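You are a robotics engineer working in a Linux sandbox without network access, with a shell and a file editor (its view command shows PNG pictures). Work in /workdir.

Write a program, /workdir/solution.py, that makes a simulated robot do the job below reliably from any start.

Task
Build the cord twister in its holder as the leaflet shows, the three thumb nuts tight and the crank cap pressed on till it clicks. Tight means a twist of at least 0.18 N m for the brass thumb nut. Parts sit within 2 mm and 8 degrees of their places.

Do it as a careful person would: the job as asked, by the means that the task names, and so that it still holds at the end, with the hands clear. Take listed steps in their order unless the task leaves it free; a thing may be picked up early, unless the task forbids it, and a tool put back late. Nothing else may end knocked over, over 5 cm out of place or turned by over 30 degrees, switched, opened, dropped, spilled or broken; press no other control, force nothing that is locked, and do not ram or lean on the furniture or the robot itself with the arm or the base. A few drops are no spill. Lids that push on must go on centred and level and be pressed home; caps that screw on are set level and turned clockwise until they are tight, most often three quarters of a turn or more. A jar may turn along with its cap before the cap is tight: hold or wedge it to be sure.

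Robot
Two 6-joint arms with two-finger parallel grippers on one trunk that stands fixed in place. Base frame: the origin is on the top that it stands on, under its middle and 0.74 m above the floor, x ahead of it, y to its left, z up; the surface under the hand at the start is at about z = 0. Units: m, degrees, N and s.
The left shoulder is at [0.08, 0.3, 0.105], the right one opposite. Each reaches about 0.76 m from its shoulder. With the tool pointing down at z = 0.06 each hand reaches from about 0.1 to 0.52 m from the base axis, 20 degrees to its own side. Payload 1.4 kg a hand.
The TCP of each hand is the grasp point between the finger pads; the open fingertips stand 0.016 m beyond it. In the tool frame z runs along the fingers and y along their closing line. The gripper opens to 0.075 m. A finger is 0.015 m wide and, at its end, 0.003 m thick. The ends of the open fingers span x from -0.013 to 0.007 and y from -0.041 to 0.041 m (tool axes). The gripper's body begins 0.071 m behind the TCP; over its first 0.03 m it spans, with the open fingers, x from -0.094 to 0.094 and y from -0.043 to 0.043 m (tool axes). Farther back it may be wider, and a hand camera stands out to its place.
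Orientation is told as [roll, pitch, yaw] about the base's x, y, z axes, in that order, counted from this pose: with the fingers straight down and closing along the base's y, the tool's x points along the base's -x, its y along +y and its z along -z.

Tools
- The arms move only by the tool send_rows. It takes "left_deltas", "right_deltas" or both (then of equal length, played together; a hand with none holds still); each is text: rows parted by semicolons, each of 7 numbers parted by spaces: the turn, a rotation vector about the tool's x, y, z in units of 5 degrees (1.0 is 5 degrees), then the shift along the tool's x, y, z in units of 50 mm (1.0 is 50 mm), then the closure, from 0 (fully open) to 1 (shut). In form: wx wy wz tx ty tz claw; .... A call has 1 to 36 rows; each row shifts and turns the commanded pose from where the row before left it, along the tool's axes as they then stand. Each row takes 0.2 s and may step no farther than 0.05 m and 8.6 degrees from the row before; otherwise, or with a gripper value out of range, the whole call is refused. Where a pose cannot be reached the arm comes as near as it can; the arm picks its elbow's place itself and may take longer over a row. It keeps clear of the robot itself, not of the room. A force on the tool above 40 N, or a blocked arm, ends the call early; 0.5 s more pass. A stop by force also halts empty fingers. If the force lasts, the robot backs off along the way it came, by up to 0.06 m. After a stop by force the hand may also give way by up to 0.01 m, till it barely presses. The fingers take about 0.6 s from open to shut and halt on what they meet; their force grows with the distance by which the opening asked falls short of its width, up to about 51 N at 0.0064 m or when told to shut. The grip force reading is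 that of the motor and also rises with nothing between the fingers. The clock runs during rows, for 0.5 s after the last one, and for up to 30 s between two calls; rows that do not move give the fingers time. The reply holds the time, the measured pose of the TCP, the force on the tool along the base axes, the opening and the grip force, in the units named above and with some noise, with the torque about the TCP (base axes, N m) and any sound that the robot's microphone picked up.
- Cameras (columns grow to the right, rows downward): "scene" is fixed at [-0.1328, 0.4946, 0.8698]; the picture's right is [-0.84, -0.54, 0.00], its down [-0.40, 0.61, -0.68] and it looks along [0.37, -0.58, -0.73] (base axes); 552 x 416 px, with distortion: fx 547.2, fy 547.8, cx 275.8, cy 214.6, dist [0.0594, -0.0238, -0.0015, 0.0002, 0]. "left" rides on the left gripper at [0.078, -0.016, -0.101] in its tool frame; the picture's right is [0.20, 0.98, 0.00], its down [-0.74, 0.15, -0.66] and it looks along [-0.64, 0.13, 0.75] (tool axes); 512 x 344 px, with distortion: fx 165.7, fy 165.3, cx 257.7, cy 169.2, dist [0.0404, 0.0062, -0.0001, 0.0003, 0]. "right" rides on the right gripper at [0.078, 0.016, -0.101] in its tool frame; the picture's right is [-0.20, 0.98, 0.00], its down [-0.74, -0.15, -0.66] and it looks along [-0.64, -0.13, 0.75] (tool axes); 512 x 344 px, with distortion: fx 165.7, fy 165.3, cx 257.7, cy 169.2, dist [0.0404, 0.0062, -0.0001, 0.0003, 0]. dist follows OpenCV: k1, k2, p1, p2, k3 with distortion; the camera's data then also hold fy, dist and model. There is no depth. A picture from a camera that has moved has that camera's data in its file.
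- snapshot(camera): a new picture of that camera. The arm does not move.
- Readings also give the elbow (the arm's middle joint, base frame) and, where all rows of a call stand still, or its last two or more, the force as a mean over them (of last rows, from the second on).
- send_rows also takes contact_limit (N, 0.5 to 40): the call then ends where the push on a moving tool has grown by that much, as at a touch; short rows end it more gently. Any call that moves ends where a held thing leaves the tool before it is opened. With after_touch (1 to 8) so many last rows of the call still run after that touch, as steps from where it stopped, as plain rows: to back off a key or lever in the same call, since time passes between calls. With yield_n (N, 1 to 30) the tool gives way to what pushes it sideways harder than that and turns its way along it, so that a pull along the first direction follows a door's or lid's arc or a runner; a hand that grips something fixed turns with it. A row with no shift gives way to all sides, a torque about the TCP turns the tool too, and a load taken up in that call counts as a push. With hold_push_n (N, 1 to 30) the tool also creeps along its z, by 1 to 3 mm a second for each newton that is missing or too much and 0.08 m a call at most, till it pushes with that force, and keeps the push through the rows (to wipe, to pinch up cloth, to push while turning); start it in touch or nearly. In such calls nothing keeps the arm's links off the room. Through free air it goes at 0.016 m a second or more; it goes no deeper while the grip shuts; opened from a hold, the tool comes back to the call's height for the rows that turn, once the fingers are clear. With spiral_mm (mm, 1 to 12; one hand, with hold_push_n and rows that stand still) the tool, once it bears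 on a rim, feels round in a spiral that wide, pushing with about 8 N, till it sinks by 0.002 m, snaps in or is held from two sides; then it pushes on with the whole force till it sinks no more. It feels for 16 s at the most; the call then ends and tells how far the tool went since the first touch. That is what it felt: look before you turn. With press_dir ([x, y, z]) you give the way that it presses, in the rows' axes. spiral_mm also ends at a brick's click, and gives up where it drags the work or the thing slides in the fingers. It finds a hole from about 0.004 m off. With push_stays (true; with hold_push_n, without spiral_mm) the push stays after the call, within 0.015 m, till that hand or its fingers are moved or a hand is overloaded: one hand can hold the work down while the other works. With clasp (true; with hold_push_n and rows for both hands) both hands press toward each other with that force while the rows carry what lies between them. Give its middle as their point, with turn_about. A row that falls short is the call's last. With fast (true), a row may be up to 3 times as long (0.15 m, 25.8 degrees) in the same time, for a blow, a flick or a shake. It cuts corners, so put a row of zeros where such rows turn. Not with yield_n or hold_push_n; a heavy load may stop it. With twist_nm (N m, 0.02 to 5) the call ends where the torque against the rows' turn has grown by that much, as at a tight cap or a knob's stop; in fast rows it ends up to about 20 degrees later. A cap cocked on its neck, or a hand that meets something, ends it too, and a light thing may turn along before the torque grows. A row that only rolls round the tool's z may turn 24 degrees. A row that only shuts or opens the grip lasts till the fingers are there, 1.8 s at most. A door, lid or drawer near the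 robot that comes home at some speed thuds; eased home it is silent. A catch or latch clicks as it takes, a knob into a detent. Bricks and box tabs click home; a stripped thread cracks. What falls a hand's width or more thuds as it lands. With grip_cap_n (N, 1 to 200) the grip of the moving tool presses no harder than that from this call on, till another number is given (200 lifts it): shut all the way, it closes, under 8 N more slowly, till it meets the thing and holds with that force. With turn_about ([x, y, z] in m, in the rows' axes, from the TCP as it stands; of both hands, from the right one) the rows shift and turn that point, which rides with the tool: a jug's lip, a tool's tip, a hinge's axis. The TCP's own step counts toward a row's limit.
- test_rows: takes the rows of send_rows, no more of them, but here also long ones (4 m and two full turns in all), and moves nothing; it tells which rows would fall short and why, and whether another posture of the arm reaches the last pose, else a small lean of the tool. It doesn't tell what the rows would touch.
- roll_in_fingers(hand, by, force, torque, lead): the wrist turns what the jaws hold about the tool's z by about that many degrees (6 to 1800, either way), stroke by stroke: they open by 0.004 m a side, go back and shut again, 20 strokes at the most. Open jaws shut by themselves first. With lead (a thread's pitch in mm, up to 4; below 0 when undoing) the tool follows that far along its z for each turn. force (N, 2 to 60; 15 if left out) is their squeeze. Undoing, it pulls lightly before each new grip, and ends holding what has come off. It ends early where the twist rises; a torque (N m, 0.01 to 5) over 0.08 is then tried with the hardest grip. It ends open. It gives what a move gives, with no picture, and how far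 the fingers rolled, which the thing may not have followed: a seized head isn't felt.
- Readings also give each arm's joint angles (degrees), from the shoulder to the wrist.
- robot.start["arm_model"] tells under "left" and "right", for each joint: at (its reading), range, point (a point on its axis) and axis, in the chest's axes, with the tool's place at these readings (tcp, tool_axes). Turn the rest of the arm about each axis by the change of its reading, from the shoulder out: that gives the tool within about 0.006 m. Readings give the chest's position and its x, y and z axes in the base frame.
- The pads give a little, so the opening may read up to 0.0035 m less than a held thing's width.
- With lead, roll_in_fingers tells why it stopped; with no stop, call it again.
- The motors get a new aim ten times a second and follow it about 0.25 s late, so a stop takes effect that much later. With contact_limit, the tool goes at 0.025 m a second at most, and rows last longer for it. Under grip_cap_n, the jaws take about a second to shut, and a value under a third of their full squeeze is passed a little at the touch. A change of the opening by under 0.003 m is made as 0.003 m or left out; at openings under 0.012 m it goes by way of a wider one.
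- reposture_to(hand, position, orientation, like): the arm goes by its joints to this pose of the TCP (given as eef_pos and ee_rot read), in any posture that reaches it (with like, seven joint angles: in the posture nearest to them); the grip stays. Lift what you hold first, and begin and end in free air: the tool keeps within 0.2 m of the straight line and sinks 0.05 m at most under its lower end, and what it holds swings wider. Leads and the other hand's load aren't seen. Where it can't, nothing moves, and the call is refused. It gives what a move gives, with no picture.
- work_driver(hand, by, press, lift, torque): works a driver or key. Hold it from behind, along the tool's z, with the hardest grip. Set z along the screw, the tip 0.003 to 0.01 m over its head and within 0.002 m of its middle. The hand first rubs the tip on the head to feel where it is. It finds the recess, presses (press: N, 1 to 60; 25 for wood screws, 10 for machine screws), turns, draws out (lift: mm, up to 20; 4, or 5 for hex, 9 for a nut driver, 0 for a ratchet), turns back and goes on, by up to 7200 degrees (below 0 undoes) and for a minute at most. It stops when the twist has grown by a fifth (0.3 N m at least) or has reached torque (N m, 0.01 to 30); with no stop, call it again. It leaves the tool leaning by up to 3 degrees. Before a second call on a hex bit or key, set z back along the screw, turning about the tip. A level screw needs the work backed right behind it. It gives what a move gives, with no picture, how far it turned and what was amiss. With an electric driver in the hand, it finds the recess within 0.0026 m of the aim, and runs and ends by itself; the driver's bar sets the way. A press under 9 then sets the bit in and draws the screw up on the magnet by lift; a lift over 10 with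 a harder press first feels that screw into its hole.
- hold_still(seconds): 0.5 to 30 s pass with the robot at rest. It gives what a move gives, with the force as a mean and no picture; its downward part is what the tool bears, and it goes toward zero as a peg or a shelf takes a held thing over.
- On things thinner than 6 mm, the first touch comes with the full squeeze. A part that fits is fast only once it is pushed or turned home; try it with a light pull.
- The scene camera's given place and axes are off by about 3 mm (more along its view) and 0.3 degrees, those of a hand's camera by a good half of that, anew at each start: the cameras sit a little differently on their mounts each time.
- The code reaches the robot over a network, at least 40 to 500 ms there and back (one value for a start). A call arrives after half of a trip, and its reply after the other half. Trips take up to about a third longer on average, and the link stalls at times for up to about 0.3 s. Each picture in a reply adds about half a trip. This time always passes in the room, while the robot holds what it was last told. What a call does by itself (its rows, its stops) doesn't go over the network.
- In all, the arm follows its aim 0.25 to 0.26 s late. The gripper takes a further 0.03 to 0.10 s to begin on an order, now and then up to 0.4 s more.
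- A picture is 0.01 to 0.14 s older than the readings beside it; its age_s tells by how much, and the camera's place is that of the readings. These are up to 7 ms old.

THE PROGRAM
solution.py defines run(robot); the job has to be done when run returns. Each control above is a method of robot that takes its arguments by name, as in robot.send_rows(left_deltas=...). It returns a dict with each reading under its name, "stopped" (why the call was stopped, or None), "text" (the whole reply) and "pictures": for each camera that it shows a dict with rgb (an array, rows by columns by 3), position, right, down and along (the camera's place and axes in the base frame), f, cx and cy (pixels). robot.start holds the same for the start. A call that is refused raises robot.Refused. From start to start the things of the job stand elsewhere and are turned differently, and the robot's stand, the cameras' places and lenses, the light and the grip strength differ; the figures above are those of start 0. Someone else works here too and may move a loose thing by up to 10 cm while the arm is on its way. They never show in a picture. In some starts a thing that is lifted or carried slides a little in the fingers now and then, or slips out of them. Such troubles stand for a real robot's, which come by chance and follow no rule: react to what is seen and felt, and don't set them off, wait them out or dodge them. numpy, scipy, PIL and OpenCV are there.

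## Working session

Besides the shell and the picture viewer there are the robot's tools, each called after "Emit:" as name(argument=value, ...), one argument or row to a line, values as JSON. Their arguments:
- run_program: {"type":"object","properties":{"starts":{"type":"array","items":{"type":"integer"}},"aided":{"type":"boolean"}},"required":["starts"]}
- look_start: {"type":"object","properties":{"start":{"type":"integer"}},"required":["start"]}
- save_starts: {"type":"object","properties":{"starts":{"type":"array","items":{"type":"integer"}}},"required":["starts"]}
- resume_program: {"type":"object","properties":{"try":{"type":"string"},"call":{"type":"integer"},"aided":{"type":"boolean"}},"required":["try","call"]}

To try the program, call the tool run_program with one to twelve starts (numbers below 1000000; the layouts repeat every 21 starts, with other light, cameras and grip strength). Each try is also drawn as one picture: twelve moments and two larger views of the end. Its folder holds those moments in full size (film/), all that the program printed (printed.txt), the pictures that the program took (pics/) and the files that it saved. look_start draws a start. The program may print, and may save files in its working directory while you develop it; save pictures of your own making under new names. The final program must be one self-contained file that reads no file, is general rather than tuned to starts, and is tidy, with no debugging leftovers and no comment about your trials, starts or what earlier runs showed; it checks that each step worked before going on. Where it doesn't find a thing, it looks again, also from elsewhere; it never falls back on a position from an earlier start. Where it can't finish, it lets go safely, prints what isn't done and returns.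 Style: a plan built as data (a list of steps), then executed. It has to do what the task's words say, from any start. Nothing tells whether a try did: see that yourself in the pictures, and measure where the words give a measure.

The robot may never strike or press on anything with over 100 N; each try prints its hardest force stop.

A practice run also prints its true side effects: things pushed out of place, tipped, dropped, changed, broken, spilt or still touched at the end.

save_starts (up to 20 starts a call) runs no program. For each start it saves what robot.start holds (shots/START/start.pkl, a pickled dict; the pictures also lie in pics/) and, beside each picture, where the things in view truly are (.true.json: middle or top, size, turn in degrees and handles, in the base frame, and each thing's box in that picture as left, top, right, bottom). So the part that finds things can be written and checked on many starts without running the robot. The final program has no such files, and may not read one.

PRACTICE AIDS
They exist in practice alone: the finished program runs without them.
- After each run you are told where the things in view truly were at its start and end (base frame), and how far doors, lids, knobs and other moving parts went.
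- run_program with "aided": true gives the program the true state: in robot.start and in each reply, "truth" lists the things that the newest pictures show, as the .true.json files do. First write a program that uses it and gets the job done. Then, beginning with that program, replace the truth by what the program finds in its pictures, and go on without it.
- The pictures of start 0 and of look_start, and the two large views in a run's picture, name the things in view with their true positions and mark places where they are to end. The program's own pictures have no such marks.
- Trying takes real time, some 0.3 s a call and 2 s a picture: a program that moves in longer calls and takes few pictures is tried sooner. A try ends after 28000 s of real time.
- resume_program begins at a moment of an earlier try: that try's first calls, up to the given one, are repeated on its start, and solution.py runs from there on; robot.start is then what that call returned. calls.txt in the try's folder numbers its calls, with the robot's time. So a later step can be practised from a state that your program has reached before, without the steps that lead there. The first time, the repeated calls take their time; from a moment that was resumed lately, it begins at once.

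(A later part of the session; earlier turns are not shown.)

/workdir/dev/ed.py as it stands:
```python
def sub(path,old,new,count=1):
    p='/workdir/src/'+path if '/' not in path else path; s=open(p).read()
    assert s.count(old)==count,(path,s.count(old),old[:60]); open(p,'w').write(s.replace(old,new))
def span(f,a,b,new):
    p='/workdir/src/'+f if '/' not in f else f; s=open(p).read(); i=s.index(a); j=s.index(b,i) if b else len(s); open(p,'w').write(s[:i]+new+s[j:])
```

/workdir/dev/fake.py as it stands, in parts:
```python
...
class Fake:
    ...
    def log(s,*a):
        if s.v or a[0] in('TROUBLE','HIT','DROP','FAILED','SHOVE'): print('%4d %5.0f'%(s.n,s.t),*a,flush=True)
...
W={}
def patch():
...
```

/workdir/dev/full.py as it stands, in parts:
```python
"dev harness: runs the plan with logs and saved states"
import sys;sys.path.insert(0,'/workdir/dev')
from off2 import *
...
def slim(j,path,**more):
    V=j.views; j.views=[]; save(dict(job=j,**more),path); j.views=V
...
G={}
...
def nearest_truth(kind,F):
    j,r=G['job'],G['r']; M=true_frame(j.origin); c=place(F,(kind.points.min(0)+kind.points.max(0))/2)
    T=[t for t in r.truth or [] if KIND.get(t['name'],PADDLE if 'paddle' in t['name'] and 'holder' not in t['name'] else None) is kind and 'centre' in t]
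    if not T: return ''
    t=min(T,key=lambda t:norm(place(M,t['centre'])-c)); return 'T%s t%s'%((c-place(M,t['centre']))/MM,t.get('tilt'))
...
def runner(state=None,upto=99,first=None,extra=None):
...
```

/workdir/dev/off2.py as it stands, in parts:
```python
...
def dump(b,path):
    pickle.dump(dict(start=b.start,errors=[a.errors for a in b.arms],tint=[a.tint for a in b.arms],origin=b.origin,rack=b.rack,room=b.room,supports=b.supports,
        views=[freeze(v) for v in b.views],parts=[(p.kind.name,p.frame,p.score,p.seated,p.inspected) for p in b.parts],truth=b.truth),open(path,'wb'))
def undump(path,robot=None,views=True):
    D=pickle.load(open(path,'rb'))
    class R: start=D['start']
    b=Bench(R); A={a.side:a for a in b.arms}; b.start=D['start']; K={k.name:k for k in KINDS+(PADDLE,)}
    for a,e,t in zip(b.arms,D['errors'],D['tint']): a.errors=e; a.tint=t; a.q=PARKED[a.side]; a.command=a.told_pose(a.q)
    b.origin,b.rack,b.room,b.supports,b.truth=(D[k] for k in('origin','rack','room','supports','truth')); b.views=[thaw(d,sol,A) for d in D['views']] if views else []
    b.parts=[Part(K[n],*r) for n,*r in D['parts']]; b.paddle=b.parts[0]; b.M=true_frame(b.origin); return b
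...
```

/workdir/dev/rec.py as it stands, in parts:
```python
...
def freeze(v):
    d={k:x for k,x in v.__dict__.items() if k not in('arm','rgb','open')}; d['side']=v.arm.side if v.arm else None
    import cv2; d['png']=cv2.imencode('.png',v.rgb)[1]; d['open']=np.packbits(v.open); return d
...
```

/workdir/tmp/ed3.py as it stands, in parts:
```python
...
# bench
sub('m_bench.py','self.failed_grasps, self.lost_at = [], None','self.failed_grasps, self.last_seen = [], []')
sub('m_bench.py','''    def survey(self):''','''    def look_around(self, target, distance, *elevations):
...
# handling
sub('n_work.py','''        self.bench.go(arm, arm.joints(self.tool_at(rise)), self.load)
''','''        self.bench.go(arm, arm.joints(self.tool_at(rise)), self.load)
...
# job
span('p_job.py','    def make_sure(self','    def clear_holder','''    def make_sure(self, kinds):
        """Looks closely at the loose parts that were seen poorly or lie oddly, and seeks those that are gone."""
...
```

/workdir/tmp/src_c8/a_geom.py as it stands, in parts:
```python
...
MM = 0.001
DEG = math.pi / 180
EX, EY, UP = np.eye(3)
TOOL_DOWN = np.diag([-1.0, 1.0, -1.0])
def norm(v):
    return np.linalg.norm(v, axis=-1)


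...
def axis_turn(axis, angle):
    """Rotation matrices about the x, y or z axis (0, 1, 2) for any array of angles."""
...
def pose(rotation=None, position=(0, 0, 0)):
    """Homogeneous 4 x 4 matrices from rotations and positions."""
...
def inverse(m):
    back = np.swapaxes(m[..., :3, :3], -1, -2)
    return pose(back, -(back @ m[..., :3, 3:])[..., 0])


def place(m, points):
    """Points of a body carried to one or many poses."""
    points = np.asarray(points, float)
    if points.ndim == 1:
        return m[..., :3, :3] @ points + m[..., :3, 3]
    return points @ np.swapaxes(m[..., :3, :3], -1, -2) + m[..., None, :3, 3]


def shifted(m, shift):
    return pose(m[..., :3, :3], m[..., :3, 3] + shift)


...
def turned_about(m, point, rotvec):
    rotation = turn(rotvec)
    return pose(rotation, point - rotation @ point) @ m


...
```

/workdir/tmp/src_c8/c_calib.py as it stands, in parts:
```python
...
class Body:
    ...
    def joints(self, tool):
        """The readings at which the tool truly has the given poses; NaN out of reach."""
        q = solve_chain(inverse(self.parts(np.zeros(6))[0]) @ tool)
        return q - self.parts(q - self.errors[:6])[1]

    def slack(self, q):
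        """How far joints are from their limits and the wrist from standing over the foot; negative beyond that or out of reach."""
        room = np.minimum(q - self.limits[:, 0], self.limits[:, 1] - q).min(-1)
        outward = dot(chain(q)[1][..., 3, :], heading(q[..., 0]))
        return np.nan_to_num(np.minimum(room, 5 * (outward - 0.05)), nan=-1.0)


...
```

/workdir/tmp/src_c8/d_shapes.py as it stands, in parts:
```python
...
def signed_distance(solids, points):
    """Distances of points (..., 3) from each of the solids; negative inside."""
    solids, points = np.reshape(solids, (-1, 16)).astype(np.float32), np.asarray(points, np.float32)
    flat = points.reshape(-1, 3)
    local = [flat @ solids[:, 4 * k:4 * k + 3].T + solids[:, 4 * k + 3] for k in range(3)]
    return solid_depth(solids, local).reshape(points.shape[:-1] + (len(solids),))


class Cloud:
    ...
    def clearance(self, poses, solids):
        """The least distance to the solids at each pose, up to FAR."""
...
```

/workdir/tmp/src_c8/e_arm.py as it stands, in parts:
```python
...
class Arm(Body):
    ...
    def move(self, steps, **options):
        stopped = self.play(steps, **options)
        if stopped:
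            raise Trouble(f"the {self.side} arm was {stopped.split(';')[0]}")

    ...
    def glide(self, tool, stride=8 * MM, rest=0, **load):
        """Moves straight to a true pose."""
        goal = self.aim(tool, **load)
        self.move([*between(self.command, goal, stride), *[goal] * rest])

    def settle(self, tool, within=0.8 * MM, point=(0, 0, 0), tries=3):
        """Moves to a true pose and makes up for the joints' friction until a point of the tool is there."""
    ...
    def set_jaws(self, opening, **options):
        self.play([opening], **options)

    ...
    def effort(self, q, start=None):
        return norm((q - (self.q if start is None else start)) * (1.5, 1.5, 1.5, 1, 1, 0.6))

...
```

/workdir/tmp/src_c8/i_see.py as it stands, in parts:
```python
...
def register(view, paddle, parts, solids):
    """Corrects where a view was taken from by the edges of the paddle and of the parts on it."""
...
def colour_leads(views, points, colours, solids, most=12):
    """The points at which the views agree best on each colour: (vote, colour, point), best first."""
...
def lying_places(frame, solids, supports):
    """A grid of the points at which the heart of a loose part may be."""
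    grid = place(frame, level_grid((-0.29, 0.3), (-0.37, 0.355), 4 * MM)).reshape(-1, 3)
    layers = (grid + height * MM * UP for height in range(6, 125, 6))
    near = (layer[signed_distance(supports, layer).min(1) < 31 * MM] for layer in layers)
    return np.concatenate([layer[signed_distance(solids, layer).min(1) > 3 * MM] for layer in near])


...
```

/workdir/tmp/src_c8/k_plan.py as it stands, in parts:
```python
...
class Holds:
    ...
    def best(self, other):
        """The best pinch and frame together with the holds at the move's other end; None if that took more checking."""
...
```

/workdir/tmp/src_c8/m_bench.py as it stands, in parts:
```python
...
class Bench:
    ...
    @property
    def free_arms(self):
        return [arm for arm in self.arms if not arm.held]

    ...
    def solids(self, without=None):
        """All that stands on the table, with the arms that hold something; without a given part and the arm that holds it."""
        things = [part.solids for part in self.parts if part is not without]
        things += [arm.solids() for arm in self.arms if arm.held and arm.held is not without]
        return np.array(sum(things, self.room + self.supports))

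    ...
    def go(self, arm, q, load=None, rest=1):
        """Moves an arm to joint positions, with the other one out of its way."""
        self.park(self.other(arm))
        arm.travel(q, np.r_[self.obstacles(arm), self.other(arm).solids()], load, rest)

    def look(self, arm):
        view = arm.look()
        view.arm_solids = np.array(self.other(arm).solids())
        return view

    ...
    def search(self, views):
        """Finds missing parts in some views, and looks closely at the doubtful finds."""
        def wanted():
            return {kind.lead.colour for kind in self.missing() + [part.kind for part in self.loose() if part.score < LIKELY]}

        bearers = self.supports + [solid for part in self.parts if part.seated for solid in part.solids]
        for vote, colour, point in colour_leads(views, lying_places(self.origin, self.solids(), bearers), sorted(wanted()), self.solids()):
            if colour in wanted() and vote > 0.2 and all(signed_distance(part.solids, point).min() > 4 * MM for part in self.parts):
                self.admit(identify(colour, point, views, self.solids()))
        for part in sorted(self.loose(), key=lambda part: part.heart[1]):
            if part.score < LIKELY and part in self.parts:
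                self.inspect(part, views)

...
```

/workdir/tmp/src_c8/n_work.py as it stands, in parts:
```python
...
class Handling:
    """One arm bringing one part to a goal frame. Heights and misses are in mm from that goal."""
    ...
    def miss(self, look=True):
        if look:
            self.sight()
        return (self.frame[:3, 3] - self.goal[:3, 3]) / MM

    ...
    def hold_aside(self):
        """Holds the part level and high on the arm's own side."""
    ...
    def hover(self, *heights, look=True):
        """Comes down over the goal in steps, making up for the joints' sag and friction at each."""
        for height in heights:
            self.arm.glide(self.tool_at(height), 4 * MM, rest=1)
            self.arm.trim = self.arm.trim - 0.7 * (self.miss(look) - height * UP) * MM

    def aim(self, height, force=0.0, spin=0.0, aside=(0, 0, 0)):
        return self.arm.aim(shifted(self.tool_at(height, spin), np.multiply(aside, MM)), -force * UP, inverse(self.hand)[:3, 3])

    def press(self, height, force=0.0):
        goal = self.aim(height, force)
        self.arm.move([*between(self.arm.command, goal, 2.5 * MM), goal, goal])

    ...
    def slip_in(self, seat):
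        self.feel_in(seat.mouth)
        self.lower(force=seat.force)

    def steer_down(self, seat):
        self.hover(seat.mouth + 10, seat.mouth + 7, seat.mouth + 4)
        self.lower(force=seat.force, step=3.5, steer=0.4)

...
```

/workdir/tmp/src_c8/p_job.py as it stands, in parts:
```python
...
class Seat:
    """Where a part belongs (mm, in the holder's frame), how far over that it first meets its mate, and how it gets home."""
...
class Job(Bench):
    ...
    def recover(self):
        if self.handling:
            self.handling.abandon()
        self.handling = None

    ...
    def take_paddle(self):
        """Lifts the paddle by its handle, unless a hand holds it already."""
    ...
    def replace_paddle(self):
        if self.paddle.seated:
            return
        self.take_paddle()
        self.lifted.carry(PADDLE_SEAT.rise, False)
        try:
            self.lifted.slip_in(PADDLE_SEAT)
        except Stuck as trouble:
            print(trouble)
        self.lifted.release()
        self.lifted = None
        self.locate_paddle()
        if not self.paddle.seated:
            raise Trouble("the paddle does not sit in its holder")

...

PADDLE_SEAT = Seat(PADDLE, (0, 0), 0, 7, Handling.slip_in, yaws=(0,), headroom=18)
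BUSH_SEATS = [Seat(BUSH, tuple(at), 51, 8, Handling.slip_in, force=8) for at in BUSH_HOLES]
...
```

View /workdir/tmp/a.png

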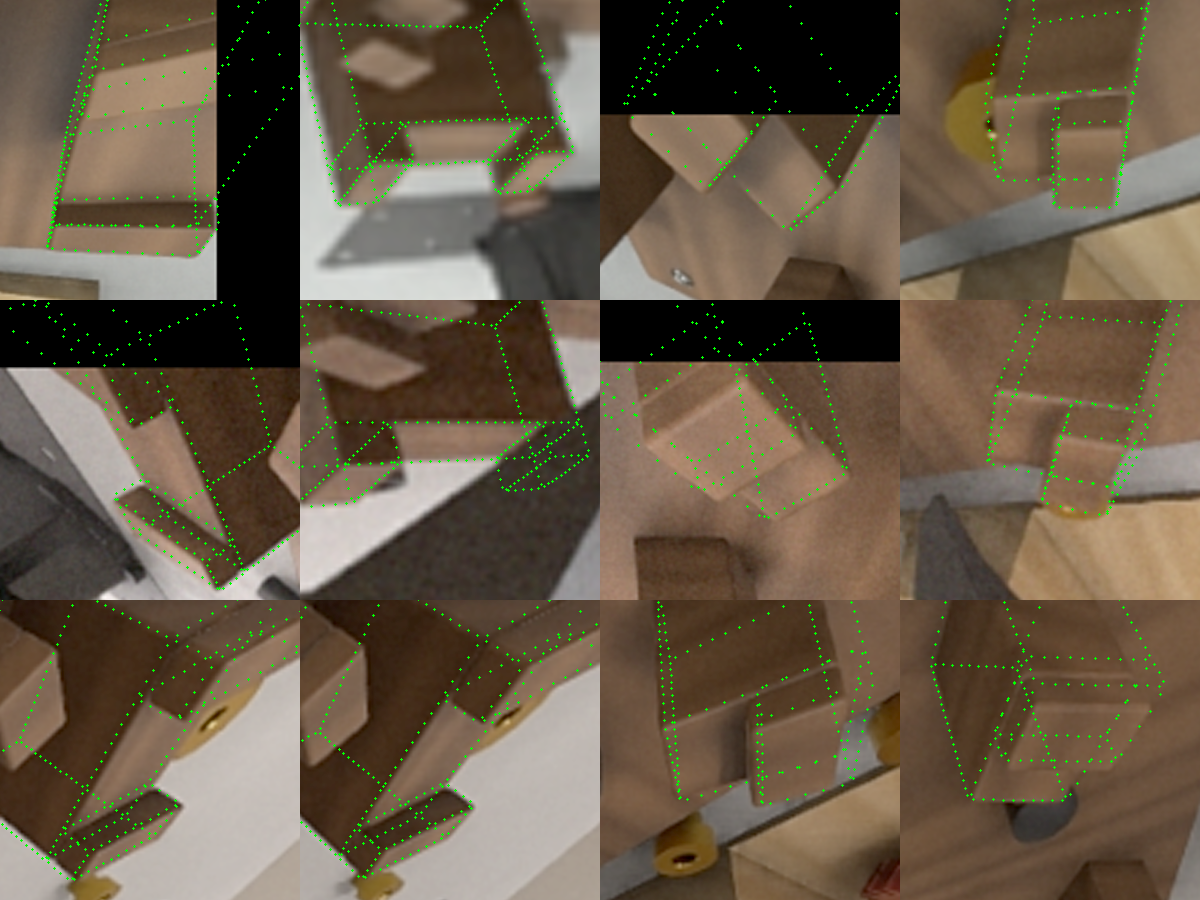

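```bash
cd /workdir; cat > tmp/e1.py <<'E'
import sys;sys.path.insert(0,'/workdir/dev')
from ed import *
sub('m_bench.py','''        for vote, colour, point in colour_leads(views, lying_places(self.origin, self.solids(), bearers), sorted(wanted()), self.solids()):
''','''        leads = colour_leads(views, lying_places(self.origin, self.solids(), bearers), sorted(wanted()), self.solids()) if wanted() else []
        for vote, colour, point in leads:
''')
sub('n_work.py','''    def steer_down(self, seat):''','''    def slide_in(self, seat):
        """Sets the paddle down nose first, slides it up to the holder's front lips, and lowers its handle into the fork."""
        level = self.goal
        ahead, tipped = level[:3, 0], turned_about(level, place(level, 50 * MM * UP), 2 * DEG * level[:3, 1])
        self.goal = shifted(tipped, -7 * MM * ahead)
        try:
            self.hover(18, 13, 10, look=False)
            self.press(3, 2)
            self.arm.move([self.aim(3, 2, aside=way * ahead) for way in (3, 6, 9, 12, 14)]
                          + [self.aim(2, 3, 3 * DEG * math.sin(phase), 13 * ahead) for phase in np.arange(25) * math.pi / 6])
        finally:
            self.goal = level
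        self.arm.move([self.aim(height, 3, aside=way * ahead) for height, way in ((1, 4), (0, 2), (0, 0), (0, -1), (0, -1))])

    def steer_down(self, seat):''')
sub('p_job.py','''        try:
            self.lifted.slip_in(PADDLE_SEAT)
        except Stuck as trouble:
            print(trouble)
''','''        self.lifted.slide_in(PADDLE_SEAT)
''')
sub('p_job.py',"Seat(PADDLE, (0, 0), 0, 7, Handling.slip_in, yaws=(0,), headroom=18)","Seat(PADDLE, (0, 0), 0, 9, Handling.slide_in, yaws=(0,), headroom=16)")
E
python tmp/e1.py; grep -n "def turned_about" -A6 src/a_geom.py
cat > dev/x1.py <<'E'
from full import *
def true_tool(job,arm):
    v=job.look(arm); register(v,job.origin,[],job.solids()); return v.pose@inverse(arm.mount)
def probe(job,r,pts,k=1):
    arm=job.arms[0]; tip=place(job.origin,(*STUDS[k]*MM,.106)); S=job.solids(); S=S[signed_distance(S,tip-2*MM*UP)>0]
    arm.set_jaws(.016); first=True
    for x,y in pts:
      try:
        top=min(20,20+(x+6)*.75) if x<0 else 20
        if abs(y)>14: top=min(top,16-(abs(y)-14)*1.5)
        tool=lambda yaw,z:pose(axis_turn(2,yaw)@TOOL_DOWN,tip-axis_turn(2,yaw)@TOOL_DOWN@np.array([x,y,z])*MM)
        zs=np.arange(top,max(top-42,-66),-3.5); best=None
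        for yaw in np.radians(np.arange(-180,180,10)):
            q=arm.joints(np.array([tool(yaw,z) for z in zs])); ok=(arm.slack(q)>2*DEG)&(arm.clearance(np.nan_to_num(q),S)>6*MM)
            n=np.cumprod(ok).sum(); sc=n-(arm.effort(q[0]) if n else 0)
            if n and(best is None or sc>best[0]): best=sc,yaw,n
        if not best: r.log('P',x,y,'none'); continue
        _,yaw,n=best; job.go(arm,arm.joints(tool(yaw,top))); arm.settle(tool(yaw,top),1.2*MM,tries=2); why='end'
        for z in zs[1:n]:
            arm.glide(tool(yaw,z)); m=place(inverse(arm.tool),tip)/MM
            if m[2]-z>5.5 or norm(m[:2]-(x,y))>4: why='HIT'; break
        T=true_tool(job,arm); r.log('P',x,y,why,'z%.0f'%z,m,place(inverse(T),tip)/MM,'op%.1f'%(arm.opening/MM),T[:3,:3].T@arm.reply['right_ft_force'])
        arm.glide(tool(yaw,top+4))
      except Trouble as e: r.log('P',x,y,e)
def reseat(job,r,n,side=None):
    job.missing=lambda:[]
    for k in range(n):
        try:
            if side: 
                job.__class__=type('J',(Job,),{'free_arms':property(lambda s:[a for a in s.arms if not a.held and (s.lifted or a.side==side or not s.paddle.seated)])})
            job.take_paddle(); r.log('took',job.lifted.arm.side)
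            if k==0: job.lifted.hold_aside()
            job.replace_paddle()
        except Trouble as e: r.log('TROUBLE',e); job.recover()
    job.__class__=Job; del job.missing
def extra(job,r):
    n=int(os.getcwd().split('start')[1]); job.missing=lambda:[]
    P={44:[(x,11) for x in(-14,-19,-24,-29,-34,-39,-44,-49,-54,-59,-64,-70,-78,-88)],
       45:[(x,-19) for x in(-14,-22,-30,-38,-44,-50,-56,-64,-76)]+[(x,0) for x in(-44,-60,-80)],
       51:[(x,26) for x in(-8,-20,-32,-44,-56,-70)]+[(-44,33),(-20,33),(0,17),(0,22),(0,28),(12,11),(15,11)]}
    if n in P: probe(job,r,P[n]); del job.missing
    else:
        f=Handling.slide_in
        def g(s,seat): f(s,seat); r.log('slid',s.miss(False),nearest_truth(PADDLE,s.frame))
        Handling.slide_in=g; reseat(job,r,4,'left' if n%2 else 'right')
E
cat > solution.py <<'E'
import sys;sys.path.insert(0,'/workdir/dev')
from x1 import *
run=runner(upto=1,extra=extra)
E
python - <<'E'
import sys;sys.path.insert(0,'/workdir/dev')
import fake,os
from x1 import *
fake.patch(); import x1; x1.register=lambda *a:None
b=undump('/workdir/tmp/bench_2.pkl',views=False); b.__class__=Job; b.handling=b.lifted=None; G['job']=b; r=fake.W['r']=fake.Fake(b,0,0,True); r.true=r.true[:1]; r.truth=None
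for a in b.arms: a.robot=r; a.read=a.command
b.parts=[b.paddle]
sr=r.send_rows
r.send_rows=lambda **k:sr(**k)|{'right_ft_force':np.zeros(3)}
r.log=lambda *a:a[0]!='HIT' and print(*a)
for n in (44,51,43,46):
    os.getcwd=lambda:'start%d'%n; extra(b,r); print(r.t)
E
```

```text
112:def turned_about(m, point, rotvec):
113-    rotation = turn(rotvec)
114-    return pose(rotation, point - rotation @ point) @ m
115-
116-
117-def flat_pose(x, y, yaw, z=0.0):
118-    return pose(axis_turn(2, yaw), (x, y, z))
P -14 11 end z-24 [-14.   11.  -24.5] [-14.   11.  -24.5] op16.0 [0. 0. 0.]
P -19 11 end z-25 [-19.   11.  -24.7] [-19.   11.  -24.7] op16.0 [0. 0. 0.]
P -24 11 end z-25 [-24.  11. -25.] [-24.  11. -25.] op16.0 [0. 0. 0.]
P -29 11 end z-22 [-29.   11.  -21.7] [-29.   11.  -21.7] op16.0 [0. 0. 0.]
P -34 11 end z-29 [-34.  11. -29.] [-34.  11. -29.] op16.0 [0. 0. 0.]
P -39 11 end z-36 [-39.   11.  -36.2] [-39.   11.  -36.2] op16.0 [0. 0. 0.]
P -44 11 end z-44 [-44.   11.  -43.5] [-44.   11.  -43.5] op16.0 [0. 0. 0.]
P -49 11 end z-47 [-49.   11.  -47.2] [-49.   11.  -47.2] op16.0 [0. 0. 0.]
P -54 11 end z-51 [-54.  11. -51.] [-54.  11. -51.] op16.0 [0. 0. 0.]
P -59 11 end z-58 [-59.   11.  -58.2] [-59.   11.  -58.2] op16.0 [0. 0. 0.]
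P -64 11 end z-62 [-64.  11. -62.] [-64.  11. -62.] op16.0 [0. 0. 0.]
P -70 11 end z-63 [-70.  11. -63.] [-70.  11. -63.] op16.0 [0. 0. 0.]
P -78 11 end z-66 [-78.   11.  -65.5] [-78.   11.  -65.5] op16.0 [0. 0. 0.]
P -88 11 end z-62 [-88.   11.  -62.5] [-88.   11.  -62.5] op16.0 [0. 0. 0.]
184.99999999999903
P -8 26 end z-23 [ -8.  26. -23.] [ -8.  26. -23.] op16.0 [0. 0. 0.]
P -20 26 end z-26 [-20.   26.  -26.5] [-20.   26.  -26.5] op16.0 [0. 0. 0.]
P -32 26 end z-34 [-32.   26.  -33.5] [-32.   26.  -33.5] op16.0 [0. 0. 0.]
P -44 26 end z-47 [-44.  26. -47.] [-44.  26. -47.] op16.0 [0. 0. 0.]
P -56 26 end z-56 [-56.  26. -56.] [-56.  26. -56.] op16.0 [0. 0. 0.]
P -70 26 end z-63 [-70.  26. -63.] [-70.  26. -63.] op16.0 [0. 0. 0.]
P -44 33 end z-51 [-44.  33. -51.] [-44.  33. -51.] op16.0 [0. 0. 0.]
P -20 33 end z-26 [-20.   33.  -26.5] [-20.   33.  -26.5] op16.0 [0. 0. 0.]
P 0 17 end z-24 [ -0.   17.  -23.5] [ -0.   17.  -23.5] op16.0 [0. 0. 0.]
P 0 22 end z-24 [ -0.  22. -24.] [ -0.  22. -24.] op16.0 [0. 0. 0.]
P 0 28 end z-22 [ -0.   28.  -22.5] [ -0.   28.  -22.5] op16.0 [0. 0. 0.]
P 12 11 end z-18 [ 12.   11.  -18.5] [ 12.   11.  -18.5] op16.0 [0. 0. 0.]
P 15 11 end z-18 [ 15.   11.  -18.5] [ 15.   11.  -18.5] op16.0 [0. 0. 0.]
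354.99999999999375
took leftTraceback (most recent call last):
  File "<stdin>", line 12, in <module>
  File "/workdir/dev/x1.py", line 45, in extra
    Handling.slide_in=g; reseat(job,r,4,'left' if n%2 else 'right')
                         ~~~~~~^^^^^^^^^^^^^^^^^^^^^^^^^^^^^^^^^^^^
  File "/workdir/dev/x1.py", line 33, in reseat
    job.replace_paddle()
    ~~~~~~~~~~~~~~~~~~^^
  File "/workdir/src/p_job.py", line 136, in replace_paddle
    self.lifted.slide_in(PADDLE_SEAT)
    ~~~~~~~~~~~~~~~~~~~~^^^^^^^^^^^^^
  File "/workdir/dev/x1.py", line 44, in g
    def g(s,seat): f(s,seat); r.log('slid',s.miss(False),nearest_truth(PADDLE,s.frame))
                                                         ~~~~~~~~~~~~~^^^^^^^^^^^^^^^^
  File "/workdir/dev/full.py", line 23, in nearest_truth
    j,r=G['job'],G['r']; M=true_frame(j.origin); c=place(F,(kind.points.min(0)+kind.points.max(0))/2)
                 ~^^^^^
KeyError: 'r'
```

```bash
cd /workdir; python - <<'E'
import sys;sys.path.insert(0,'/workdir/dev')
from ed import *
sub('dev/x1.py',"    n=int(os.getcwd().split('start')[1]); job.missing=lambda:[]\n","    n=int(os.getcwd().split('start')[1]); slim(job,'s1.pkl',step=1,call=r.n); pickle.dump([freeze(v) for v in job.views],open('views.pkl','wb')); job.missing=lambda:[]\n")
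E
python -c "import solution"
```

```text
(no output)
```

Emit:
run_program(
  starts=[44,45,51,42,43,49,52],
  aided=true,
)

```text
start 44: the program ran to its end; ended at 327 s after 230 calls; force stops 0; side effects: none; picture: runs/042_start44/film.png
truly, at the start (base frame, m): brass bush middle [0.32, 0.146, 0.012], turned -113.0 degrees; pinion spindle middle [0.448, 0.11, 0.018], turned 29.0 degrees; spacer middle [0.476, -0.025, 0.014], turned -23.0 degrees; brass bush middle [0.199, 0.054, 0.008], turned -68.0 degrees; spacer middle [0.313, -0.284, 0.022], turned 8.0 degrees; brass bush middle [0.099, 0.155, 0.008], turned 28.0 degrees; pinion spindle middle [0.187, 0.14, 0.01], turned -103.0 degrees; spacer middle [0.176, -0.072, 0.014], turned -165.0 degrees; drive gear middle [0.506, 0.25, 0.04], turned -95.0 degrees; gear cover middle [0.443, -0.25, 0.018], turned -90.0 degrees; twister crank middle [0.504, -0.114, 0.02], turned 99.0 degrees; brass thumb nut middle [0.121, -0.048, 0.007], turned -10.0 degrees; brass thumb nut middle [0.172, -0.198, 0.007], turned -43.0 degrees; brass thumb nut middle [0.307, -0.161, 0.009], turned 93.0 degrees; crank cap middle [0.329, -0.235, 0.015], turned 168.0 degrees; braiding die middle [0.424, 0.326, 0.02], turned -90.0 degrees
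truly, at the end (base frame, m): brass bush middle [0.32, 0.146, 0.012], turned -113.0 degrees; pinion spindle middle [0.448, 0.11, 0.018], turned 29.0 degrees; spacer middle [0.476, -0.025, 0.014], turned -23.0 degrees; pinion spindle middle [0.152, 0.237, 0.014], turned -67.0 degrees; spacer middle [0.313, -0.284, 0.022], turned 8.0 degrees; brass bush middle [0.099, 0.155, 0.008], turned 28.0 degrees; pinion spindle middle [0.187, 0.14, 0.01], turned -103.0 degrees; spacer middle [0.176, -0.072, 0.014], turned -165.0 degrees; drive gear middle [0.506, 0.25, 0.04], turned -95.0 degrees; gear cover middle [0.443, -0.25, 0.018], turned -90.0 degrees; twister crank middle [0.504, -0.114, 0.02], turned 99.0 degrees; brass thumb nut middle [0.121, -0.048, 0.007], turned -10.0 degrees; brass thumb nut middle [0.172, -0.198, 0.007], turned -43.0 degrees; brass thumb nut middle [0.307, -0.161, 0.009], turned 93.0 degrees; crank cap middle [0.329, -0.235, 0.015], turned 168.0 degrees; cover board middle [0.371, -0.25, 0.01], turned -90.0 degrees
truly, parts that move: flat box lid flap turns from 90 (shut) to 0 (open) degrees: 0 at the start, 0 to 0 on the way, 0 at the end; flat box lid turns from 90 (shut) to 0 (open) degrees: 0 at the start, 0 to 0 on the way, 0 at the end; flat box left lid wing turns from 90 (shut) to 0 (open) degrees: 0 at the start, 0 to 0 on the way, 0 at the end
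ok

start 45: the program ran to its end; ended at 367 s after 240 calls; force stops 0; side effects: none; picture: runs/042_start45/film.png
truly, at the start (base frame, m): brass bush middle [0.126, -0.086, 0.008], turned 40.0 degrees; pinion spindle middle [0.487, -0.18, 0.014], turned -87.0 degrees; spacer middle [0.455, -0.265, 0.007], turned -87.0 degrees; brass bush middle [0.421, -0.059, 0.012], turned -96.0 degrees; pinion spindle middle [0.174, 0.07, 0.01], turned -147.0 degrees; spacer middle [0.196, -0.142, 0.014], turned 57.0 degrees; brass bush middle [0.203, -0.225, 0.008], turned -111.0 degrees; pinion spindle middle [0.162, -0.404, 0.01], turned 83.0 degrees; spacer middle [0.233, -0.397, 0.022], turned -64.0 degrees; drive gear middle [0.389, 0.051, 0.04], turned 117.0 degrees; gear cover middle [0.416, -0.557, 0.015], turned -1.0 degrees; twister crank middle [0.16, -0.278, 0.02], turned -79.0 degrees; brass thumb nut middle [0.49, -0.314, 0.007], turned 107.0 degrees; brass thumb nut middle [0.499, -0.239, 0.007], turned 7.0 degrees; brass thumb nut middle [0.221, -0.469, 0.011], turned 41.0 degrees; crank cap middle [0.083, -0.519, 0.007], turned 163.0 degrees
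truly, at the end (base frame, m): brass bush middle [0.126, -0.086, 0.008], turned 40.0 degrees; pinion spindle middle [0.487, -0.18, 0.014], turned -87.0 degrees; spacer middle [0.455, -0.265, 0.007], turned -87.0 degrees; brass bush middle [0.421, -0.059, 0.012], turned -96.0 degrees; pinion spindle middle [0.174, 0.07, 0.01], turned -147.0 degrees; spacer middle [0.196, -0.142, 0.014], turned 57.0 degrees; brass bush middle [0.203, -0.225, 0.008], turned -111.0 degrees; pinion spindle middle [0.162, -0.404, 0.01], turned 83.0 degrees; spacer middle [0.233, -0.397, 0.022], turned -64.0 degrees; drive gear middle [0.389, 0.051, 0.04], turned 117.0 degrees; gear cover middle [0.416, -0.557, 0.015], turned -1.0 degrees; twister crank middle [0.16, -0.278, 0.02], turned -79.0 degrees; brass thumb nut middle [0.49, -0.314, 0.007], turned 107.0 degrees; brass thumb nut middle [0.499, -0.239, 0.007], turned 7.0 degrees; brass thumb nut middle [0.221, -0.469, 0.011], turned 41.0 degrees; crank cap middle [0.083, -0.519, 0.007], turned 163.0 degrees
ok

start 51: the program ran to its end; ended at 406 s after 249 calls; force stops 0; side effects: none; picture: runs/042_start51/film.png
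truly, at the start (base frame, m): brass bush middle [0.139, 0.104, 0.008], turned -125.0 degrees; pinion spindle middle [0.417, 0.194, 0.018], turned -126.0 degrees; spacer middle [0.11, -0.05, 0.014], turned -38.0 degrees; brass bush middle [0.309, 0.098, 0.012], turned -23.0 degrees; pinion spindle middle [0.15, -0.114, 0.014], turned -75.0 degrees; spacer middle [0.251, -0.235, 0.022], turned -70.0 degrees; brass bush middle [0.158, -0.061, 0.008], turned -63.0 degrees; pinion spindle middle [0.578, 0.229, 0.01], turned 41.0 degrees; spacer middle [0.161, -0.021, 0.014], turned 121.0 degrees; drive gear middle [0.482, -0.005, 0.04], turned -74.0 degrees; gear cover middle [0.381, -0.259, 0.018], turned -99.0 degrees; twister crank middle [0.479, -0.118, 0.02], turned 109.0 degrees; brass thumb nut middle [0.078, -0.124, 0.007], turned -114.0 degrees; brass thumb nut middle [0.102, -0.182, 0.007], turned -56.0 degrees; brass thumb nut middle [0.273, -0.185, 0.012], turned 99.0 degrees; crank cap middle [0.363, -0.16, 0.007], turned 115.0 degrees
truly, at the end (base frame, m): brass bush middle [0.139, 0.104, 0.008], turned -125.0 degrees; pinion spindle middle [0.417, 0.194, 0.018], turned -126.0 degrees; spacer middle [0.11, -0.05, 0.014], turned -38.0 degrees; brass bush middle [0.309, 0.098, 0.012], turned -23.0 degrees; pinion spindle middle [0.15, -0.114, 0.014], turned -75.0 degrees; spacer middle [0.251, -0.235, 0.022], turned -70.0 degrees; brass bush middle [0.158, -0.061, 0.008], turned -63.0 degrees; pinion spindle middle [0.578, 0.229, 0.01], turned 41.0 degrees; spacer middle [0.161, -0.021, 0.014], turned 121.0 degrees; drive gear middle [0.482, -0.005, 0.04], turned -74.0 degrees; gear cover middle [0.381, -0.259, 0.018], turned -99.0 degrees; twister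 crank middle [0.479, -0.118, 0.02], turned 109.0 degrees; brass thumb nut middle [0.078, -0.124, 0.007], turned -114.0 degrees; brass thumb nut middle [0.102, -0.182, 0.007], turned -56.0 degrees; brass thumb nut middle [0.273, -0.185, 0.012], turned 99.0 degrees; crank cap middle [0.363, -0.16, 0.007], turned 115.0 degrees
ok

start 42: the program crashed; ended at 200 s after 83 calls; force stops 0; side effects: tw paddle is still touched; picture: runs/042_start42/film.png
truly, at the start (base frame, m): brass bush middle [0.424, 0.161, 0.008], turned 171.0 degrees; pinion spindle middle [0.164, 0.14, 0.014], turned 57.0 degrees; spacer middle [0.436, -0.093, 0.024], turned 124.0 degrees; brass bush middle [0.108, 0.051, 0.008], turned 85.0 degrees; pinion spindle middle [0.494, -0.048, 0.01], turned -10.0 degrees; spacer middle [0.261, -0.323, 0.022], turned 54.0 degrees; brass bush middle [0.211, -0.198, 0.008], turned -177.0 degrees; pinion spindle middle [0.122, -0.086, 0.01], turned 100.0 degrees; spacer middle [0.392, -0.422, 0.022], turned -69.0 degrees; drive gear middle [0.436, 0.098, 0.044], turned -36.0 degrees; gear cover middle [0.426, -0.33, 0.018], turned -179.0 degrees; twister crank middle [0.227, -0.108, 0.03], turned 0.0 degrees; brass thumb nut middle [0.273, -0.278, 0.015], turned -143.0 degrees; brass thumb nut middle [0.486, -0.128, 0.007], turned 155.0 degrees; brass thumb nut middle [0.164, -0.203, 0.007], turned -43.0 degrees; crank cap middle [0.178, -0.409, 0.008], turned 78.0 degrees
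truly, at the end (base frame, m): brass bush middle [0.424, 0.161, 0.008], turned 171.0 degrees; spacer middle [0.436, -0.093, 0.024], turned 124.0 degrees; pinion spindle middle [0.494, -0.048, 0.01], turned -10.0 degrees; spacer middle [0.261, -0.323, 0.022], turned 54.0 degrees; brass bush middle [0.211, -0.198, 0.008], turned -177.0 degrees; pinion spindle middle [0.122, -0.086, 0.01], turned 100.0 degrees; spacer middle [0.392, -0.422, 0.022], turned -69.0 degrees; drive gear middle [0.436, 0.098, 0.044], turned -36.0 degrees; gear cover middle [0.426, -0.33, 0.018], turned -179.0 degrees; twister crank middle [0.227, -0.108, 0.03], turned 0.0 degrees; brass thumb nut middle [0.273, -0.278, 0.015], turned -143.0 degrees; brass thumb nut middle [0.486, -0.128, 0.007], turned 155.0 degrees; brass thumb nut middle [0.164, -0.203, 0.007], turned -43.0 degrees; crank cap middle [0.178, -0.409, 0.008], turned 78.0 degrees; twister paddle middle [0.317, -0.155, 0.078], turned -90.0 degrees; spindle board middle [0.361, 0.04, 0.022], turned -90.0 degrees
truly, parts that move: flat box lid flap turns from 90 (shut) to 0 (open) degrees: 0 at the start, 0 to 0 on the way, 0 at the end
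Traceback (most recent call last):
  File "/workdir/dev/full.py", line 104, in run
    slim(job,'last.pkl',step=G.get('step',0)+ok,call=r.n); pickle.dump(G['pics'],open('pics.pkl','wb')); pickle.dump(r.calls,open('calls.pkl','wb'))
    ~~~~^^^^^^^^^^^^^^^^^^^^^^^^^^^^^^^^^^^^^^^^^^^^^^^^^
  File "/workdir/dev/full.py", line 17, in slim
    V=j.views; j.views=[]; save(dict(job=j,**more),path); j.views=V
                           ~~~~^^^^^^^^^^^^^^^^^^^^^^^^^
  File "/workdir/dev/full.py", line 11, in save
    def save(o,path): P(open(path,'wb')).dump(o)
                      ~~~~~~~~~~~~~~~~~~~~~~~^^^
_pickle.PicklingError: Can't pickle <class 'x1.J'>: attribute lookup J on x1 failed

start 43: the program crashed; ended at 205 s after 83 calls; force stops 0; side effects: tw paddle is still touched; picture: runs/042_start43/film.png
truly, at the start (base frame, m): brass bush middle [0.295, 0.183, 0.012], turned 59.0 degrees; pinion spindle middle [0.154, 0.205, 0.014], turned 129.0 degrees; spacer middle [0.489, -0.125, 0.014], turned 136.0 degrees; brass bush middle [0.495, 0.003, 0.008], turned -70.0 degrees; pinion spindle middle [0.173, -0.1, 0.01], turned -90.0 degrees; spacer middle [0.477, -0.048, 0.014], turned 47.0 degrees; brass bush middle [0.463, 0.214, 0.012], turned 148.0 degrees; spacer middle [0.463, -0.13, 0.007], turned -94.0 degrees; drive gear middle [0.198, 0.088, 0.034], turned -150.0 degrees; gear cover middle [0.35, -0.378, 0.014], turned -113.0 degrees; twister crank middle [0.21, -0.174, 0.02], turned 94.0 degrees; brass thumb nut middle [0.355, 0.025, 0.017], turned -4.0 degrees; brass thumb nut middle [0.154, -0.184, 0.007], turned -136.0 degrees; brass thumb nut middle [0.194, -0.002, 0.007], turned -16.0 degrees; crank cap middle [0.292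, -0.262, 0.015], turned 105.0 degrees; braiding die middle [0.424, 0.326, 0.02], turned -90.0 degrees
truly, at the end (base frame, m): brass bush middle [0.295, 0.183, 0.012], turned 59.0 degrees; spacer middle [0.489, -0.125, 0.014], turned 136.0 degrees; brass bush middle [0.495, 0.003, 0.008], turned -70.0 degrees; pinion spindle middle [0.173, -0.1, 0.01], turned -90.0 degrees; brass bush middle [0.463, 0.214, 0.012], turned 148.0 degrees; pinion spindle middle [0.276, 0.251, 0.01], turned 125.0 degrees; spacer middle [0.463, -0.13, 0.007], turned -94.0 degrees; drive gear middle [0.198, 0.088, 0.034], turned -150.0 degrees; gear cover middle [0.35, -0.378, 0.014], turned -113.0 degrees; twister crank middle [0.21, -0.174, 0.02], turned 94.0 degrees; brass thumb nut middle [0.355, 0.025, 0.017], turned -4.0 degrees; brass thumb nut middle [0.154, -0.184, 0.007], turned -136.0 degrees; brass thumb nut middle [0.194, -0.002, 0.007], turned -16.0 degrees; crank cap middle [0.292, -0.262, 0.015], turned 105.0 degrees; twister paddle middle [0.317, -0.055, 0.078], turned -90.0 degrees; spindle board middle [0.361, 0.14, 0.022], turned -90.0 degrees
truly, parts that move: flat box lid flap turns from 90 (shut) to 0 (open) degrees: 0 at the start, 0 to 0 on the way, 0 at the end; flat box left lid wing turns from 90 (shut) to 0 (open) degrees: 0 at the start, 0 to 0 on the way, 0 at the end
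Traceback (most recent call last):
  File "/workdir/dev/full.py", line 104, in run
    slim(job,'last.pkl',step=G.get('step',0)+ok,call=r.n); pickle.dump(G['pics'],open('pics.pkl','wb')); pickle.dump(r.calls,open('calls.pkl','wb'))
    ~~~~^^^^^^^^^^^^^^^^^^^^^^^^^^^^^^^^^^^^^^^^^^^^^^^^^
  File "/workdir/dev/full.py", line 17, in slim
    V=j.views; j.views=[]; save(dict(job=j,**more),path); j.views=V
                           ~~~~^^^^^^^^^^^^^^^^^^^^^^^^^
  File "/workdir/dev/full.py", line 11, in save
    def save(o,path): P(open(path,'wb')).dump(o)
                      ~~~~~~~~~~~~~~~~~~~~~~~^^^
_pickle.PicklingError: Can't pickle <class 'x1.J'>: attribute lookup J on x1 failed

start 49: the program crashed; ended at 180 s after 82 calls; force stops 0; side effects: tw paddle is still touched; picture: runs/042_start49/film.png
truly, at the start (base frame, m): brass bush middle [0.184, 0.181, 0.008], turned -85.0 degrees; pinion spindle middle [0.169, 0.066, 0.014], turned -20.0 degrees; spacer middle [0.253, 0.044, 0.007], turned 179.0 degrees; brass bush middle [0.202, -0.083, 0.008], turned -108.0 degrees; pinion spindle middle [0.433, 0.295, 0.014], turned 90.0 degrees; spacer middle [0.456, -0.116, 0.007], turned -93.0 degrees; brass bush middle [0.151, -0.021, 0.008], turned -75.0 degrees; pinion spindle middle [0.122, -0.085, 0.01], turned 161.0 degrees; spacer middle [0.199, -0.037, 0.014], turned 77.0 degrees; drive gear middle [0.278, 0.251, 0.04], turned 132.0 degrees; gear cover middle [0.443, -0.25, 0.018], turned -90.0 degrees; twister crank middle [0.278, -0.316, 0.028], turned -129.0 degrees; brass thumb nut middle [0.401, -0.364, 0.007], turned -180.0 degrees; brass thumb nut middle [0.125, -0.217, 0.007], turned 25.0 degrees; brass thumb nut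 middle [0.204, -0.316, 0.007], turned -167.0 degrees; crank cap middle [0.197, -0.178, 0.007], turned -36.0 degrees
truly, at the end (base frame, m): brass bush middle [0.184, 0.181, 0.008], turned -85.0 degrees; pinion spindle middle [0.169, 0.066, 0.014], turned -20.0 degrees; spacer middle [0.253, 0.044, 0.007], turned 179.0 degrees; brass bush middle [0.202, -0.083, 0.008], turned -108.0 degrees; pinion spindle middle [0.433, 0.295, 0.014], turned 90.0 degrees; spacer middle [0.456, -0.116, 0.007], turned -93.0 degrees; brass bush middle [0.151, -0.021, 0.008], turned -75.0 degrees; pinion spindle middle [0.122, -0.085, 0.01], turned 161.0 degrees; spacer middle [0.199, -0.037, 0.014], turned 77.0 degrees; drive gear middle [0.278, 0.251, 0.04], turned 132.0 degrees; gear cover middle [0.443, -0.25, 0.018], turned -90.0 degrees; twister crank middle [0.278, -0.316, 0.028], turned -129.0 degrees; brass thumb nut middle [0.401, -0.364, 0.007], turned -180.0 degrees; brass thumb nut middle [0.125, -0.217, 0.007], turned 25.0 degrees; brass thumb nut middle [0.204, -0.316, 0.007], turned -167.0 degrees; crank cap middle [0.197, -0.178, 0.007], turned -36.0 degrees
Traceback (most recent call last):
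  File "/workdir/dev/full.py", line 104, in run
    slim(job,'last.pkl',step=G.get('step',0)+ok,call=r.n); pickle.dump(G['pics'],open('pics.pkl','wb')); pickle.dump(r.calls,open('calls.pkl','wb'))
    ~~~~^^^^^^^^^^^^^^^^^^^^^^^^^^^^^^^^^^^^^^^^^^^^^^^^^
  File "/workdir/dev/full.py", line 17, in slim
    V=j.views; j.views=[]; save(dict(job=j,**more),path); j.views=V
                           ~~~~^^^^^^^^^^^^^^^^^^^^^^^^^
  File "/workdir/dev/full.py", line 11, in save
    def save(o,path): P(open(path,'wb')).dump(o)
                      ~~~~~~~~~~~~~~~~~~~~~~~^^^
_pickle.PicklingError: Can't pickle <class 'x1.J'>: attribute lookup J on x1 failed

start 52: the program crashed; ended at 220 s after 83 calls; force stops 0; side effects: tw paddle is still touched; picture: runs/042_start52/film.png
truly, at the start (base frame, m): brass bush middle [0.17, 0.019, 0.008], turned 55.0 degrees; pinion spindle middle [0.145, 0.095, 0.014], turned 78.0 degrees; spacer middle [0.495, -0.165, 0.014], turned -95.0 degrees; brass bush middle [0.157, 0.178, 0.008], turned -13.0 degrees; pinion spindle middle [0.45, -0.06, 0.014], turned -92.0 degrees; spacer middle [0.164, -0.183, 0.014], turned 143.0 degrees; brass bush middle [0.317, 0.069, 0.012], turned 105.0 degrees; pinion spindle middle [0.381, 0.116, 0.035], turned 145.0 degrees; spacer middle [0.106, -0.161, 0.014], turned -67.0 degrees; drive gear middle [0.464, 0.1, 0.044], turned -170.0 degrees; gear cover middle [0.434, -0.348, 0.018], turned -84.0 degrees; twister crank middle [0.274, -0.349, 0.028], turned 38.0 degrees; brass thumb nut middle [0.433, -0.17, 0.017], turned 88.0 degrees; brass thumb nut middle [0.264, -0.113, 0.017], turned 174.0 degrees; brass thumb nut middle [0.245, -0.279, 0.011], turned 115.0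 degrees; crank cap middle [0.293, -0.472, 0.007], turned -134.0 degrees
truly, at the end (base frame, m): spacer middle [0.495, -0.165, 0.014], turned -95.0 degrees; pinion spindle middle [0.45, -0.06, 0.014], turned -92.0 degrees; spacer middle [0.164, -0.183, 0.014], turned 143.0 degrees; brass bush middle [0.317, 0.069, 0.012], turned 105.0 degrees; pinion spindle middle [0.381, 0.116, 0.035], turned 145.0 degrees; spacer middle [0.106, -0.161, 0.014], turned -67.0 degrees; drive gear middle [0.464, 0.1, 0.044], turned -170.0 degrees; gear cover middle [0.434, -0.348, 0.018], turned -84.0 degrees; twister crank middle [0.274, -0.349, 0.028], turned 38.0 degrees; brass thumb nut middle [0.264, -0.113, 0.017], turned 174.0 degrees; brass thumb nut middle [0.245, -0.279, 0.011], turned 115.0 degrees; crank cap middle [0.293, -0.472, 0.007], turned -134.0 degrees; twister paddle middle [0.317, -0.155, 0.078], turned -90.0 degrees; spindle board middle [0.359, 0.032, 0.022], turned -91.0 degrees; cover board middle [0.362, -0.355, 0.01], turned -84.0 degrees; die bridge middle [0.368, 0.282, 0.022], turned 0.0 degrees
truly, parts that move: flat box lid flap turns from 90 (shut) to 0 (open) degrees: 0 at the start, 0 to 0 on the way, 0 at the end; flat box left lid wing turns from 90 (shut) to 0 (open) degrees: 0 at the start, 0 to 0 on the way, 0 at the end
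Traceback (most recent call last):
  File "/workdir/dev/full.py", line 104, in run
    slim(job,'last.pkl',step=G.get('step',0)+ok,call=r.n); pickle.dump(G['pics'],open('pics.pkl','wb')); pickle.dump(r.calls,open('calls.pkl','wb'))
    ~~~~^^^^^^^^^^^^^^^^^^^^^^^^^^^^^^^^^^^^^^^^^^^^^^^^^
  File "/workdir/dev/full.py", line 17, in slim
    V=j.views; j.views=[]; save(dict(job=j,**more),path); j.views=V
                           ~~~~^^^^^^^^^^^^^^^^^^^^^^^^^
  File "/workdir/dev/full.py", line 11, in save
    def save(o,path): P(open(path,'wb')).dump(o)
                      ~~~~~~~~~~~~~~~~~~~~~~~^^^
_pickle.PicklingError: Can't pickle <class 'x1.J'>: attribute lookup J on x1 failed
```

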